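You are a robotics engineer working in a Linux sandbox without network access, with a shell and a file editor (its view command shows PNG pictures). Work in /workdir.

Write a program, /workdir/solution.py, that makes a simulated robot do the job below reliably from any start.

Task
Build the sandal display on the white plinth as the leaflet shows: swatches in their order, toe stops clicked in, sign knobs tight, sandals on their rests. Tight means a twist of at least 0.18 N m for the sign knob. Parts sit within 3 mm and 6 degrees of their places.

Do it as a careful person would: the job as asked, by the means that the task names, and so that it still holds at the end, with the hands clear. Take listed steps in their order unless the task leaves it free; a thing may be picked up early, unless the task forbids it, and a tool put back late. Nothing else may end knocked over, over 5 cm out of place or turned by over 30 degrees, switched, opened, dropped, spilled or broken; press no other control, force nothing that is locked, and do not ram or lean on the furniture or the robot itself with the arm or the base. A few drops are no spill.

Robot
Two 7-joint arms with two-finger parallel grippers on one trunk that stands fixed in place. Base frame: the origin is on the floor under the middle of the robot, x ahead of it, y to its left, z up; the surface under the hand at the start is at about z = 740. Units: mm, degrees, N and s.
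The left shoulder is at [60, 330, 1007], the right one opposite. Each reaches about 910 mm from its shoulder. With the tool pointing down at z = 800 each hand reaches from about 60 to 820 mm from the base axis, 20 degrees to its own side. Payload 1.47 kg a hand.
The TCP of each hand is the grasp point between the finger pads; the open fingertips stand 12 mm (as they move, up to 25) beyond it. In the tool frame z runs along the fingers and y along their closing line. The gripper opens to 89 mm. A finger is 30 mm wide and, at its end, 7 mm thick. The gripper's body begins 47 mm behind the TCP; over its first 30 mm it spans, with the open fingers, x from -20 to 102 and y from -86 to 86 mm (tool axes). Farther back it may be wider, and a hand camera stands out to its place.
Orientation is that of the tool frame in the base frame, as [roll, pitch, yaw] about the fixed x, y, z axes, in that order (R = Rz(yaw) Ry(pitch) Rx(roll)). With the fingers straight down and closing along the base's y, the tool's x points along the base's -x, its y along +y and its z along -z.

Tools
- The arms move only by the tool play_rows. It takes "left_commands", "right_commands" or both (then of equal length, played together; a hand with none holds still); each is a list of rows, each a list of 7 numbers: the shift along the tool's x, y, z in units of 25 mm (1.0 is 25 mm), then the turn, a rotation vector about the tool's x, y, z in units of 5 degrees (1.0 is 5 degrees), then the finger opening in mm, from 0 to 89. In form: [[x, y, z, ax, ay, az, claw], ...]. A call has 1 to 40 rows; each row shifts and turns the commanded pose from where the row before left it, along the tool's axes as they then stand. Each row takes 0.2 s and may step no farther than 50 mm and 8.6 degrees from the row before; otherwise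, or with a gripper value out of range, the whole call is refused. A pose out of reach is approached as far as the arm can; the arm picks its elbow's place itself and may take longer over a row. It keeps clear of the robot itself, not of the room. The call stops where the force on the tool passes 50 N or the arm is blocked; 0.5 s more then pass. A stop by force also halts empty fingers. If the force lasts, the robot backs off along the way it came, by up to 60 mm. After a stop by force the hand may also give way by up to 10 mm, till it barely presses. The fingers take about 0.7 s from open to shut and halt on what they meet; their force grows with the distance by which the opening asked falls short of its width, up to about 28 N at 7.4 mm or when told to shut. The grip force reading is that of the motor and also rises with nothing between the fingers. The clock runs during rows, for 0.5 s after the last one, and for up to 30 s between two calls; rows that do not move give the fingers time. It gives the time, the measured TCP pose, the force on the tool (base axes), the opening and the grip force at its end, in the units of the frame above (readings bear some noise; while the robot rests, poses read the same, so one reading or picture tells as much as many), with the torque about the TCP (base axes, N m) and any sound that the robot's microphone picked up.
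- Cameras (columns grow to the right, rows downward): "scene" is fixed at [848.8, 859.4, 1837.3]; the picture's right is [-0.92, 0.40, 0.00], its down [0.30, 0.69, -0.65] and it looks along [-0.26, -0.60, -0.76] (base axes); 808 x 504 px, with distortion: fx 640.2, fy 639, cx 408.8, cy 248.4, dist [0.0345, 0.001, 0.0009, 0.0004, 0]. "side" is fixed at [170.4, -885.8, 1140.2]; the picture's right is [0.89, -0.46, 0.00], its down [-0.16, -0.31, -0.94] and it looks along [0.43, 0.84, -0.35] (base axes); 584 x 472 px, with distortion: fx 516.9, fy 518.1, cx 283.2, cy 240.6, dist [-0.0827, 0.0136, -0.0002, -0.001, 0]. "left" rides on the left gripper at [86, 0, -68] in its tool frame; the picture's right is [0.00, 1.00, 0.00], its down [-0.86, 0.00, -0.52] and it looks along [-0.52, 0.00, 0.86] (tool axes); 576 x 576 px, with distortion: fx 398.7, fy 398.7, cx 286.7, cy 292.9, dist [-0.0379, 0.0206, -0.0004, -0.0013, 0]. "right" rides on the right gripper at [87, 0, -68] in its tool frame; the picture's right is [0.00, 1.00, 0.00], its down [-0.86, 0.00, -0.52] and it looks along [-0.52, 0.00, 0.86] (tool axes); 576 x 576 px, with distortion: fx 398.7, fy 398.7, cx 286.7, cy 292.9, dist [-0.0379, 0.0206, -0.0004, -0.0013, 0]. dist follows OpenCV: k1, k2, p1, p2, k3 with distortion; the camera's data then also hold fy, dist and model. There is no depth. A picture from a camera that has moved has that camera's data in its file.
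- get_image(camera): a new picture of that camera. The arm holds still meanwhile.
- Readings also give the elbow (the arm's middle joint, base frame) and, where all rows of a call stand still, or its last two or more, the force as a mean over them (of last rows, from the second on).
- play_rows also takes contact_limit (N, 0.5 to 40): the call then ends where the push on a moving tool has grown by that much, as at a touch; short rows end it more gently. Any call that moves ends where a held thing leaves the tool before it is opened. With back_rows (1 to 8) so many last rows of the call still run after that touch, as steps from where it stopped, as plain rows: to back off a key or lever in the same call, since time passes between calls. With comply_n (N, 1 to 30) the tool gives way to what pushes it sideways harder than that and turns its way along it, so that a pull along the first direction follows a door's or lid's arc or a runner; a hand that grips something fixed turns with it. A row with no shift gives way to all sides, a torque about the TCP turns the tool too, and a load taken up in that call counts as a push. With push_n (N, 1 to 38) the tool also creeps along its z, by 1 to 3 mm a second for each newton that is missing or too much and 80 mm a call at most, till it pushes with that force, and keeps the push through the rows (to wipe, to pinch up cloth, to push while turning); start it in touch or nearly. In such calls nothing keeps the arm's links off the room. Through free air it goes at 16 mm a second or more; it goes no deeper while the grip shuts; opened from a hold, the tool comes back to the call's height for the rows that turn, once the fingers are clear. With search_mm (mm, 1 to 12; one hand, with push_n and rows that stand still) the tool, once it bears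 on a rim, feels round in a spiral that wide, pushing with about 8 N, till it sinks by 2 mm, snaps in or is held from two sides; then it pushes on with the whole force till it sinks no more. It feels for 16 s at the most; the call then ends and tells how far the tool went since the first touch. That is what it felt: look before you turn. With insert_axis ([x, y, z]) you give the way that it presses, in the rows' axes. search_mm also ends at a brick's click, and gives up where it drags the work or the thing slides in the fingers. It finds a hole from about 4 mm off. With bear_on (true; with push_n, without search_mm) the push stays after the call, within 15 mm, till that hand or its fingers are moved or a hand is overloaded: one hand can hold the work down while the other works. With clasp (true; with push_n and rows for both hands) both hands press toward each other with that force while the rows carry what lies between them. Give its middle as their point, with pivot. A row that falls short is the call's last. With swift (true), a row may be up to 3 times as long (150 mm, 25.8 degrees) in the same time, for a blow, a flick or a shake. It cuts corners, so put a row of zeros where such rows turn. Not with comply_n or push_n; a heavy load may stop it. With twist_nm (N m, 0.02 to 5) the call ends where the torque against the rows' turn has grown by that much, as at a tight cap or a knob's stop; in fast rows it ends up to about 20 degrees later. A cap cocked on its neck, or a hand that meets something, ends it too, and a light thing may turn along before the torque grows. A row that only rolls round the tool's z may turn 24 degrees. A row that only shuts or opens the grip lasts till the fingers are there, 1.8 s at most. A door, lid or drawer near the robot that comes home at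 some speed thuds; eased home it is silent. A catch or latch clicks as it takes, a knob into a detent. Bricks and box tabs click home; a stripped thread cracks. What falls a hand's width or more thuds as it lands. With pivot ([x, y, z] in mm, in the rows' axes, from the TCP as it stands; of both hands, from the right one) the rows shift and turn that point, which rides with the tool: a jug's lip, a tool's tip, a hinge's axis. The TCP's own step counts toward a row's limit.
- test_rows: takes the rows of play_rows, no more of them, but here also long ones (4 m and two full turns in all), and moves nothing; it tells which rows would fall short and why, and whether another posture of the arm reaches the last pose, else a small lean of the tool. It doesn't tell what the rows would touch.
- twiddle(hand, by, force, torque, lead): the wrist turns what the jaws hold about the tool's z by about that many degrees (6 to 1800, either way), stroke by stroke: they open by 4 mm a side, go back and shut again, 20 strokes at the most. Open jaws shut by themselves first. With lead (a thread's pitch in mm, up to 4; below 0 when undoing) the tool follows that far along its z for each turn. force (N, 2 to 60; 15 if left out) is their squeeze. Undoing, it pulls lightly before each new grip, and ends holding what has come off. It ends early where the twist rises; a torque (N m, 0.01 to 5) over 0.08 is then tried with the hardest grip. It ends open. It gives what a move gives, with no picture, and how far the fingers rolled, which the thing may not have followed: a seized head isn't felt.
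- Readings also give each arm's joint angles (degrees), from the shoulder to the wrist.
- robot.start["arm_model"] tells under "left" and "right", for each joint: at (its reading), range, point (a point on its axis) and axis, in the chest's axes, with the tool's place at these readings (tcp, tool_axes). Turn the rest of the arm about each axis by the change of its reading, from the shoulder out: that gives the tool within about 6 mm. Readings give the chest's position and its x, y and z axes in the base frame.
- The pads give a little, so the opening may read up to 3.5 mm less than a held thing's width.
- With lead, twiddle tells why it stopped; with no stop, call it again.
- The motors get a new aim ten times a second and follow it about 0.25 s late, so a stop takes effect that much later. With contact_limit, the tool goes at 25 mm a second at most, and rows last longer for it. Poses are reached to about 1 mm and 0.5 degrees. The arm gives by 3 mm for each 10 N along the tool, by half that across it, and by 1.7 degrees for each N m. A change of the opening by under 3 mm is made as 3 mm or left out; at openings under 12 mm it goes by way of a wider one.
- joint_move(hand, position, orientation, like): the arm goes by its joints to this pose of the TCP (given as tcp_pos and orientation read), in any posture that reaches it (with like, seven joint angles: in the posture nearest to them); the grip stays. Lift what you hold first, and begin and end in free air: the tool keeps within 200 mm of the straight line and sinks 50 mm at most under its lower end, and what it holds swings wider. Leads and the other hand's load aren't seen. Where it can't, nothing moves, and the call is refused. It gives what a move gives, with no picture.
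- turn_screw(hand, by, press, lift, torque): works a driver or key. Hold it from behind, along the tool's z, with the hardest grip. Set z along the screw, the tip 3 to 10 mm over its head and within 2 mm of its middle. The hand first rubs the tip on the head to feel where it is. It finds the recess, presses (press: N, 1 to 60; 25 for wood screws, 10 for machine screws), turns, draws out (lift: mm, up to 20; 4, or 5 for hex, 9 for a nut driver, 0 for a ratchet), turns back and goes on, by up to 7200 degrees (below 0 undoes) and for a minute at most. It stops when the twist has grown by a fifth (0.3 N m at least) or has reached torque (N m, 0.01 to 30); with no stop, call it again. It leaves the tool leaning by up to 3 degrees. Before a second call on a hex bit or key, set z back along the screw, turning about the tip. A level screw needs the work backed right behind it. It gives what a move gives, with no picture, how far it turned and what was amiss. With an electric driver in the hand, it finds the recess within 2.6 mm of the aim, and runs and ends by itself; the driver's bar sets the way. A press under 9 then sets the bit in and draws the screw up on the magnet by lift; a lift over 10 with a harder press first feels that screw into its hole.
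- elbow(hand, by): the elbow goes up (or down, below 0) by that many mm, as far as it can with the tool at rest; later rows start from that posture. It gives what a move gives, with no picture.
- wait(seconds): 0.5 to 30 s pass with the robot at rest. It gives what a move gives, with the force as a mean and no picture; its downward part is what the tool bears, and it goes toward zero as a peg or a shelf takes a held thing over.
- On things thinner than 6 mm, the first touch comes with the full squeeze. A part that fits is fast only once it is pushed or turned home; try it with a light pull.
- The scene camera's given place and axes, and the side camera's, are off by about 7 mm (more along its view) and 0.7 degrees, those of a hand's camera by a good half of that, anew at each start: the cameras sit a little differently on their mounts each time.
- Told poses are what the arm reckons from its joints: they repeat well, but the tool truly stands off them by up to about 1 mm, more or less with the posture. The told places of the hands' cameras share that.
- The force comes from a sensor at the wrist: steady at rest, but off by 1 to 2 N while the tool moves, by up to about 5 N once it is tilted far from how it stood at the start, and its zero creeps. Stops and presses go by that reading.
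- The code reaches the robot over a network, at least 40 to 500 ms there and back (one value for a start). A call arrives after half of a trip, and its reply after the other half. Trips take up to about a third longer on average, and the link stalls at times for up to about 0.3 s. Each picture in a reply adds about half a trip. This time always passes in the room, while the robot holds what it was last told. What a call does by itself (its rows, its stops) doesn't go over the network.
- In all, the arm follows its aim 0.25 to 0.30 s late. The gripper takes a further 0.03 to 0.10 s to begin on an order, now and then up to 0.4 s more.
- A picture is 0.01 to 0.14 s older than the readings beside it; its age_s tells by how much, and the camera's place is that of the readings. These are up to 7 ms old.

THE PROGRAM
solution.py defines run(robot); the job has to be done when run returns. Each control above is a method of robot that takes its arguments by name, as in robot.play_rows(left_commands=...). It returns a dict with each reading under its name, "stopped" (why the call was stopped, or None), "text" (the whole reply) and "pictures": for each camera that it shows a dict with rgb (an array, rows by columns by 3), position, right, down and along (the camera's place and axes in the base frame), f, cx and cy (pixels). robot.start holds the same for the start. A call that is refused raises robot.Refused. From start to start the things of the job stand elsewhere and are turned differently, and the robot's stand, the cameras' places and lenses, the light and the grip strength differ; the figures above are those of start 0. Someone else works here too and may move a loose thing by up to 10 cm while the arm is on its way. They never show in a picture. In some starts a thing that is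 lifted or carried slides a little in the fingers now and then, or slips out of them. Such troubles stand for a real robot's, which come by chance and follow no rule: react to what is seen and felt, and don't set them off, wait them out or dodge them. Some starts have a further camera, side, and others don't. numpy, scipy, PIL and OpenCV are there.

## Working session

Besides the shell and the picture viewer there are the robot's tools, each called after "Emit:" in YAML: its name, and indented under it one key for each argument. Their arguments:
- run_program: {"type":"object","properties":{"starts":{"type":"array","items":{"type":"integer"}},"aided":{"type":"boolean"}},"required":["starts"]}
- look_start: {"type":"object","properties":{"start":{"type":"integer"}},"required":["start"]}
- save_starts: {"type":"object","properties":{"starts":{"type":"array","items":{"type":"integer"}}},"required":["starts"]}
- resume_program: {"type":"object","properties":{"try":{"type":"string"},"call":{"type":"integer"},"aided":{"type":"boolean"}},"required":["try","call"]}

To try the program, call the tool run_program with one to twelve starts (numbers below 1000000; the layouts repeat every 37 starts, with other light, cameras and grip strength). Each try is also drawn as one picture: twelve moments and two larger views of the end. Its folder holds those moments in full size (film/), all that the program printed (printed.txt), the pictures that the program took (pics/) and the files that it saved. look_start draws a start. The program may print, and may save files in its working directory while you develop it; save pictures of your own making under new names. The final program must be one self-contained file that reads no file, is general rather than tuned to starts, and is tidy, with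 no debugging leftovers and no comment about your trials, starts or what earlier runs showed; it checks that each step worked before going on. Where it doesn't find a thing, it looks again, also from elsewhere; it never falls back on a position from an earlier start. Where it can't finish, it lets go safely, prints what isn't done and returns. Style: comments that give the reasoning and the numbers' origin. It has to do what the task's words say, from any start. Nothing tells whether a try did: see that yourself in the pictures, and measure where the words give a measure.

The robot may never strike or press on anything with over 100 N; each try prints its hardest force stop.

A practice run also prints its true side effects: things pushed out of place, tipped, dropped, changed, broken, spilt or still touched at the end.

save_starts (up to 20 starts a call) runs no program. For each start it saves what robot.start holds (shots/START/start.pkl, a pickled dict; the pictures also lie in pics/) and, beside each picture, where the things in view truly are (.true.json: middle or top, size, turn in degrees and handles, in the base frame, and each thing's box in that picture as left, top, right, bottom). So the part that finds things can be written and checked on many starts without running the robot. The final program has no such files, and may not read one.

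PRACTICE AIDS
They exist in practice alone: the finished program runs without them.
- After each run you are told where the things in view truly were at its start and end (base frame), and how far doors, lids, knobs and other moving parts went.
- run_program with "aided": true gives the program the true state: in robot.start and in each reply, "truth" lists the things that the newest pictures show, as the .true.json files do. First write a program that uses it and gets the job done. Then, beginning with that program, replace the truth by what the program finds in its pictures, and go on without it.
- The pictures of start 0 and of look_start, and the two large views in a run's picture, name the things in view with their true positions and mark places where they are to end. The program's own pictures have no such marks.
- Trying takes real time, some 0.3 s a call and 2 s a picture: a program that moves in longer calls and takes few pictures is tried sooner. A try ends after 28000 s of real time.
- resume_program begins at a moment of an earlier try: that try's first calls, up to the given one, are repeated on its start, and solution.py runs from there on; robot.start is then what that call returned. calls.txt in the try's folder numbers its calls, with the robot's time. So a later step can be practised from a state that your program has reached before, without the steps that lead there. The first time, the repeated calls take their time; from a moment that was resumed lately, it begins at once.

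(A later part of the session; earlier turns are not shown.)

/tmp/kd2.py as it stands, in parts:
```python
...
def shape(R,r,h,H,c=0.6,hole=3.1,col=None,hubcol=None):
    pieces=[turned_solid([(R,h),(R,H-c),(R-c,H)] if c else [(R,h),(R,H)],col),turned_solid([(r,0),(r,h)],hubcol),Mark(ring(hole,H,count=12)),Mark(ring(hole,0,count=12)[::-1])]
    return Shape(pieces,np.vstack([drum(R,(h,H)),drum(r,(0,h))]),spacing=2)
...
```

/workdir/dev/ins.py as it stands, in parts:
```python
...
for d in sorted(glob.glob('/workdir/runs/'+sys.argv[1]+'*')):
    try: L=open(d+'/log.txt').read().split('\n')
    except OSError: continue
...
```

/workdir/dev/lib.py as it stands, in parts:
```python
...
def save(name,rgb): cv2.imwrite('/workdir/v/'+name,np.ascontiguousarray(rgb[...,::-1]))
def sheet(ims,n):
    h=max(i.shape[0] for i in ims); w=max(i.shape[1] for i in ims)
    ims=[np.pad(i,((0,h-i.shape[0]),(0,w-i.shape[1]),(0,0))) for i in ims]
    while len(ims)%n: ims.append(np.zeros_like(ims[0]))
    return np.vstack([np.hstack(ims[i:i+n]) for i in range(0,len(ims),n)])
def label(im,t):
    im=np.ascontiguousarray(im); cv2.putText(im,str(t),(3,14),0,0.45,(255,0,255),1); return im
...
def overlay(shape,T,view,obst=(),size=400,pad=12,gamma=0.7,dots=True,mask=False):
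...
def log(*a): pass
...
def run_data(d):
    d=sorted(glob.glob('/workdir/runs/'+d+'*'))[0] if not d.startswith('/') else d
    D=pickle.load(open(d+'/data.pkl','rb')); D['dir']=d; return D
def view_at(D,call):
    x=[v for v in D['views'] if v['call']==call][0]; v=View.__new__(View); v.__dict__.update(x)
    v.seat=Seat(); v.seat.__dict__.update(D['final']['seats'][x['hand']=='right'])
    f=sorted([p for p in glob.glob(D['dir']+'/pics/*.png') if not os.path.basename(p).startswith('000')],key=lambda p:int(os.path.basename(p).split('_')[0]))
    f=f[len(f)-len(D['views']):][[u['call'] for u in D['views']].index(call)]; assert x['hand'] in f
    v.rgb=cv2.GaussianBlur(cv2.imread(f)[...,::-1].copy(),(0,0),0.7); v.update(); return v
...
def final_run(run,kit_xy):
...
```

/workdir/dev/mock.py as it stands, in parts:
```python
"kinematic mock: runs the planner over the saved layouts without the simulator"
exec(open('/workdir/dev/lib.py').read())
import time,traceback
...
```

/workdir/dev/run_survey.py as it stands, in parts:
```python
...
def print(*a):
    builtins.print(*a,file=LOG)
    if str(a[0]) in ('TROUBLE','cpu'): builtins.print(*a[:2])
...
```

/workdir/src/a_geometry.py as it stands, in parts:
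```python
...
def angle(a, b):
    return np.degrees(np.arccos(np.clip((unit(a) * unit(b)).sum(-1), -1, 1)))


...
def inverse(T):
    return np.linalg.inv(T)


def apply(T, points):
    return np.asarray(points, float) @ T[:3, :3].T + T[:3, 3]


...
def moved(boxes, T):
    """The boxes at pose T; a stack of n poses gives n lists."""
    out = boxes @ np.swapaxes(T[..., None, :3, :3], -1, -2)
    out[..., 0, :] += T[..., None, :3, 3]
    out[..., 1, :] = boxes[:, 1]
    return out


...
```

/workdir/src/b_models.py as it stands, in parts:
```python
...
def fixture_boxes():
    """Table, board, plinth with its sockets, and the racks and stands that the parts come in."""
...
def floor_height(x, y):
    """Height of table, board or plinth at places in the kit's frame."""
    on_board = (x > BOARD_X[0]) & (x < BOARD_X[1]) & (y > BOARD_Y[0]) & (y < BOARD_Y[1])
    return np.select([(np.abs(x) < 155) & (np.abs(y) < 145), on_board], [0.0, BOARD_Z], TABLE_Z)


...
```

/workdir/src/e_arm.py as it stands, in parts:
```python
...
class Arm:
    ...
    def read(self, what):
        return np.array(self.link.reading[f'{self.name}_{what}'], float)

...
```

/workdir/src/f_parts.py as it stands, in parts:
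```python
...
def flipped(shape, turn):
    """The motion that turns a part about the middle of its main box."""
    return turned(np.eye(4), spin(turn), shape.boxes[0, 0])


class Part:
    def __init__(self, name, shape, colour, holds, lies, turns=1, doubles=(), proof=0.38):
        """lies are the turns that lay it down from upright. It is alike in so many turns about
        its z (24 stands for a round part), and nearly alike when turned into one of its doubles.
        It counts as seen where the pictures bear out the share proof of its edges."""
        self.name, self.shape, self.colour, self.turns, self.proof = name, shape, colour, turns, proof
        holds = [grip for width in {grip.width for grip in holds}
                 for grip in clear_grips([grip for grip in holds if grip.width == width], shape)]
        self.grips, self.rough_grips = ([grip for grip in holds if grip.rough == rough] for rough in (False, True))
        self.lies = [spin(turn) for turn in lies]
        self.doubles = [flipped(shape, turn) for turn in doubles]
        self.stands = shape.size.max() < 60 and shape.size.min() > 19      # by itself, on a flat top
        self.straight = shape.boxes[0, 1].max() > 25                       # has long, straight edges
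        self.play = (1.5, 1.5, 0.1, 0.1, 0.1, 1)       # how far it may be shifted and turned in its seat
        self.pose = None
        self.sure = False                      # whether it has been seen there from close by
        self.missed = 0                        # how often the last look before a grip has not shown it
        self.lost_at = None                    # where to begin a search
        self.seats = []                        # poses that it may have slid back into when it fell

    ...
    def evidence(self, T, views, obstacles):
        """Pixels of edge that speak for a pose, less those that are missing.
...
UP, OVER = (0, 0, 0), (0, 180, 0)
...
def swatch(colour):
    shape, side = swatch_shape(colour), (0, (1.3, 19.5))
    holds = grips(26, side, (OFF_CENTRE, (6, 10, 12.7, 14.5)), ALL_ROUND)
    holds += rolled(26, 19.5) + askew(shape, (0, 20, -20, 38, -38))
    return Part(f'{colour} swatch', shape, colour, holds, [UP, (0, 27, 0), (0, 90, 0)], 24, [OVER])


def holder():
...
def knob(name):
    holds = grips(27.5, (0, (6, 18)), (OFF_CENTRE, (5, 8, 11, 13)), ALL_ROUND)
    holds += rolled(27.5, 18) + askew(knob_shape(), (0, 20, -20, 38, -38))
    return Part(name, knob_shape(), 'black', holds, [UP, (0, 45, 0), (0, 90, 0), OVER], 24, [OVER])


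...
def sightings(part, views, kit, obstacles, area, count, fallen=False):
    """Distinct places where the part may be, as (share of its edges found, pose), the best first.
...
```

```bash
cd /workdir; sed -i 's/grips(27.5, (0, (6, 18))/grips(27, (0, (6, 18))/; s/rolled(27.5, 18)/rolled(27, 18)/; s/shape.size.min() > 19 /shape.size.min() > 17 /' src/f_parts.py
cat > /tmp/kn2.py <<'E'
exec(open('/workdir/dev/lib.py').read())
k=knob('k'); FL=flipped(k.shape,OVER); sw=swatch('black'); ho=holder()
def test(tag,V,kit,things,ims,show=False):
    A=sum(np.eye(3)-np.outer(v.camera[:3,2],v.camera[:3,2]) for v in V); b=sum((np.eye(3)-np.outer(v.camera[:3,2],v.camera[:3,2]))@v.eye for v in V); p=np.linalg.solve(A,b)
    x,y,z=apply(inverse(kit),p); area=((x-58,x+58),(y-58,y+58)); out=[]
    S=[s for s in sightings(k,V,kit,things,area,2)]
    riv=[max([s for s,T in sightings(q,V,kit,things,area,2)],default=0) for q in (sw,ho)]
    if not S: print(tag,'none',np.round(riv,2)); return
    s,T=S[0]; low=apply(inverse(kit)@T,k.shape.vertices); over=(low[:,2]-floor_height(low[:,0],low[:,1])).min()
    print(tag,'knob %.2f'%s,'next',[round(float(q),2) for q,_ in S[1:3]],'swatch %.2f holder %.2f'%tuple(riv),'tilt %.0f over %.1f'%(angle(T[:3,2],Z),over),'evidence %.0f / %.0f'%(k.evidence(T,V,things),k.evidence(T@FL,V,things)),flush=True)
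    if show: ims+=[label(overlay(k.shape,T,v,(),160,10,0.5),tag[-12:]) for v in V]
ims=[]
if sys.argv[1]=='bad':
  for run,xy,ns in [('040_start326',(595,45),(721,724)),('040_start326',(595,45),(745,748)),('040_start336',(495,-5),(726,731)),('040_start336',(495,-5),(745,749)),('040_start336',(495,-5),(690,693))]:
    kit,get=final_run(run,xy); test('%s %s'%(run,ns),[get(n) for n in ns],kit,moved(fixture_boxes(),kit),ims,True)
  save('s.png',sheet(ims,10))
else:
  for run in sys.argv[2:]:
    D=run_data(run); kit=D['final']['kit']; calls=[v['call'] for v in D['views']]; seen=set()
    for line in open(D['dir']+'/log.txt'):
        w=line.split()
        if len(w)>4 and w[2]=='examine' and any(q in line.split('[')[0] for q in sys.argv[1].split(',')):
            name=line.split('examine ')[1].split(' [')[0]; c=int(w[0]); i=calls.index(c)
            if name in seen: continue
            seen.add(name); test('%s %d %s'%(run,c,name),[view_at(D,calls[i-1]),view_at(D,c)],kit,moved(fixture_boxes(),kit),ims,True)
  save('s_%s.png'%sys.argv[1][:4],sheet(ims,10))
E
python /tmp/kn2.py bad; (python /tmp/kn2.py black,holder $(ls runs | grep ^038_) > /tmp/o2.txt 2>&1 &); python /tmp/kn2.py knob $(ls runs | grep '^03[78]_'); sleep 5; cat /tmp/o2.txt
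```

```text
040_start326 (721, 724) knob 0.78 next [0.27] swatch 0.42 holder 0.25 tilt 90 over 0.6 evidence 266 / 154
040_start326 (745, 748) knob 0.81 next [] swatch 0.32 holder 0.17 tilt 90 over 0.9 evidence 225 / 102
040_start336 (726, 731) knob 0.76 next [0.3] swatch 0.50 holder 0.00 tilt 179 over 0.2 evidence 288 / 167
040_start336 (745, 749) knob 0.81 next [] swatch 0.56 holder 0.18 tilt 179 over 0.6 evidence 309 / 173
040_start336 (690, 693) knob 0.86 next [0.31] swatch 0.46 holder 0.00 tilt 1 over 0.1 evidence 297 / 126
037_start299 661 left sign knob knob 0.82 next [] swatch 0.49 holder 0.00 tilt 1 over 0.1 evidence 286 / 110
037_start299 795 right sign knob knob 0.78 next [0.28] swatch 0.34 holder 0.17 tilt 11 over 1.0 evidence 263 / 121
037_start301 679 left sign knob knob 0.75 next [0.29] swatch 0.44 holder 0.24 tilt 3 over 0.4 evidence 241 / 57
037_start301 843 right sign knob knob 0.74 next [] swatch 0.41 holder 0.00 tilt 1 over 0.4 evidence 240 / 60
037_start302 708 left sign knob knob 0.74 next [0.25] swatch 0.30 holder 0.16 tilt 12 over 1.0 evidence 202 / 60
037_start302 931 right sign knob knob 0.76 next [] swatch 0.49 holder 0.00 tilt 2 over -0.1 evidence 235 / 95
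037_start304 571 left sign knob knob 0.77 next [] swatch 0.49 holder 0.00 tilt 1 over 0.3 evidence 256 / 81
037_start304 671 right sign knob knob 0.78 next [] swatch 0.42 holder 0.16 tilt 1 over 0.8 evidence 244 / 61
037_start305 690 left sign knob knob 0.83 next [] swatch 0.44 holder 0.00 tilt 1 over 0.7 evidence 268 / 97
037_start305 806 right sign knob knob 0.77 next [0.22] swatch 0.43 holder 0.00 tilt 0 over 0.5 evidence 225 / 107
037_start306 742 left sign knob knob 0.79 next [0.31] swatch 0.22 holder 0.21 tilt 41 over 0.1 evidence 216 / 82
037_start306 983 right sign knob knob 0.75 next [] swatch 0.36 holder 0.00 tilt 10 over 0.2 evidence 197 / 36
037_start310 601 left sign knob knob 0.63 next [0.29] swatch 0.33 holder 0.19 tilt 88 over 0.3 evidence 143 / 267
037_start310 794 right sign knob knob 0.84 next [0.37] swatch 0.37 holder 0.21 tilt 12 over 1.2 evidence 293 / 93
037_start312 663 left sign knob knob 0.77 next [0.28] swatch 0.44 holder 0.18 tilt 1 over 1.0 evidence 258 / 80
037_start312 891 right sign knob knob 0.79 next [] swatch 0.44 holder 0.00 tilt 13 over -0.2 evidence 257 / 23
038_start315 586 left sign knob knob 0.83 next [0.37] swatch 0.45 holder 0.17 tilt 13 over 0.4 evidence 293 / 78
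038_start315 812 right sign knob knob 0.80 next [] swatch 0.45 holder 0.00 tilt 12 over 0.5 evidence 272 / 98
038_start317 705 left sign knob knob 0.59 next [0.37] swatch 0.18 holder 0.19 tilt 12 over -5.7 evidence 283 / 130
038_start317 799 right sign knob knob 0.75 next [] swatch 0.53 holder 0.00 tilt 1 over 0.7 evidence 211 / 37
038_start318 581 left sign knob knob 0.66 next [0.35, 0.17] swatch 0.43 holder 0.19 tilt 47 over 1.2 evidence 153 / 35
038_start318 709 right sign knob knob 0.78 next [] swatch 0.50 holder 0.00 tilt 1 over 0.1 evidence 235 / 71
038_start319 643 left sign knob knob 0.84 next [] swatch 0.48 holder 0.00 tilt 1 over 0.1 evidence 301 / 117
038_start319 929 right sign knob knob 0.79 next [0.33] swatch 0.42 holder 0.00 tilt 11 over -0.4 evidence 300 / 103
038_start320 631 left sign knob knob 0.77 next [0.36] swatch 0.41 holder 0.17 tilt 1 over 0.0 evidence 237 / 71
038_start320 726 right sign knob knob 0.84 next [0.34, 0.33] swatch 0.43 holder 0.19 tilt 12 over 0.1 evidence 286 / 117
038_start321 677 left sign knob knob 0.81 next [] swatch 0.47 holder 0.00 tilt 1 over 0.1 evidence 263 / 131
038_start321 785 right sign knob knob 0.78 next [] swatch 0.53 holder 0.00 tilt 1 over -0.3 evidence 253 / 109
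038_start323 698 left sign knob knob 0.78 next [0.31] swatch 0.47 holder 0.00 tilt 12 over 0.5 evidence 254 / 19
038_start323 820 right sign knob knob 0.79 next [] swatch 0.53 holder 0.00 tilt 1 over 0.5 evidence 249 / 81
038_start324 640 left sign knob knob 0.76 next [] swatch 0.38 holder 0.23 tilt 13 over 0.1 evidence 199 / 70
038_start324 864 right sign knob knob 0.77 next [] swatch 0.56 holder 0.00 tilt 1 over 1.2 evidence 237 / 77
038_start315 181 black swatch knob 0.49 next [] swatch 0.63 holder 0.00 tilt 16 over 0.6 evidence 26 / -41
038_start315 233 ticket holder knob 0.42 next [0.35, 0.23] swatch 0.32 holder 0.72 tilt 57 over 3.6 evidence 12 / -26
038_start317 168 black swatch knob 0.39 next [0.29] swatch 0.61 holder 0.29 tilt 51 over 2.5 evidence -22 / -101
038_start317 273 ticket holder knob 0.39 next [0.35] swatch 0.48 holder 0.74 tilt 89 over 0.1 evidence -12 / -14
038_start318 193 black swatch knob 0.47 next [] swatch 0.65 holder 0.00 tilt 46 over -0.7 evidence 19 / -55
038_start318 242 ticket holder knob 0.43 next [0.42, 0.23] swatch 0.43 holder 0.74 tilt 91 over -3.3 evidence 32 / 3
038_start319 221 black swatch knob 0.49 next [] swatch 0.81 holder 0.15 tilt 68 over -1.2 evidence 18 / -57
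038_start319 279 ticket holder knob 0.46 next [0.35, 0.16] swatch 0.44 holder 0.72 tilt 60 over -1.8 evidence 35 / -44
038_start320 188 black swatch knob 0.47 next [0.26] swatch 0.78 holder 0.00 tilt 25 over -2.1 evidence 22 / 2
038_start320 238 ticket holder knob 0.44 next [0.42] swatch 0.42 holder 0.69 tilt 82 over 0.2 evidence 14 / -3
038_start321 232 black swatch knob 0.75 next [0.48] swatch 0.77 holder 0.16 tilt 2 over 1.3 evidence 234 / 73
038_start321 282 ticket holder knob 0.36 next [0.35] swatch 0.41 holder 0.68 tilt 41 over -0.2 evidence -37 / -78
038_start322 224 black swatch knob 0.46 next [] swatch 0.72 holder 0.00 tilt 65 over -1.5 evidence 11 / -67
038_start322 275 ticket holder knob 0.37 next [0.37, 0.32] swatch 0.34 holder 0.66 tilt 94 over -2.5 evidence -31 / -43
038_start323 231 black swatch knob 0.50 next [] swatch 0.83 holder 0.16 tilt 4 over -3.1 evidence 56 / -16
038_start323 282 ticket holder knob 0.35 next [0.34, 0.31] swatch 0.37 holder 0.60 tilt 81 over 0.1 evidence -37 / -81
038_start324 220 black swatch knob 0.48 next [] swatch 0.55 holder 0.00 tilt 17 over -0.1 evidence 37 / -65
038_start324 276 ticket holder knob 0.41 next [0.37] swatch 0.50 holder 0.75 tilt 52 over 1.4 evidence -0 / -53
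```

```bash
cd /workdir; ls; ls runs | tail -15; wc -l src/*; cat /tmp/pics.py; cat runs/040_start332/printed.txt
```

```text
__pycache__
dev
mk.sh
pics
runs
shots
solution.py
src
start0
v
038_start321
038_start322
038_start323
038_start324
039_start322
040_start325
040_start326
040_start329
040_start330
040_start332
040_start333
040_start335
040_start336
040_start338
040_start339
    17 src/0_head.py
   152 src/a_geometry.py
   270 src/b_models.py
   346 src/c_vision.py
   133 src/d_body.py
   361 src/e_arm.py
   399 src/f_parts.py
   438 src/h_bench.py
   569 src/i_porter.py
   346 src/j_builder.py
    14 src/z_run.py
  3045 total
exec(open('/workdir/dev/lib.py').read())
run,a,b=sys.argv[1],int(sys.argv[2]),int(sys.argv[3]); size=int(sys.argv[4]) if len(sys.argv)>4 else 320
f=sorted(glob.glob('/workdir/runs/%s/pics/*.png'%run),key=lambda p:int(os.path.basename(p).split('_')[0]))
f=f[a:b or None]
ims=[label(cv2.resize(((cv2.imread(p)[...,::-1]/255.)**0.7*255).astype(np.uint8),(size,size),interpolation=cv2.INTER_AREA),os.path.basename(p)) for p in f]
save('s.png',sheet(ims,max(1,1600//size)))
Setback: the left shoe rest is not where it was.
Setback: the left shoe rest does not go into its place.
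Setback: the left shoe rest does not go into its place.
Setback: the left shoe rest does not go into its place.
Setback: the left shoe rest does not go into its place.
Setback: the left shoe rest does not go into its place.
Stopped: the left shoe rest does not go into its place. Not done: left shoe rest, right shoe rest, left toe stop, right toe stop, left sign pole, right sign pole, sign, left sign knob, right sign knob, left sandal, right sandal, seeing that no jolt has tipped the ticket.
```

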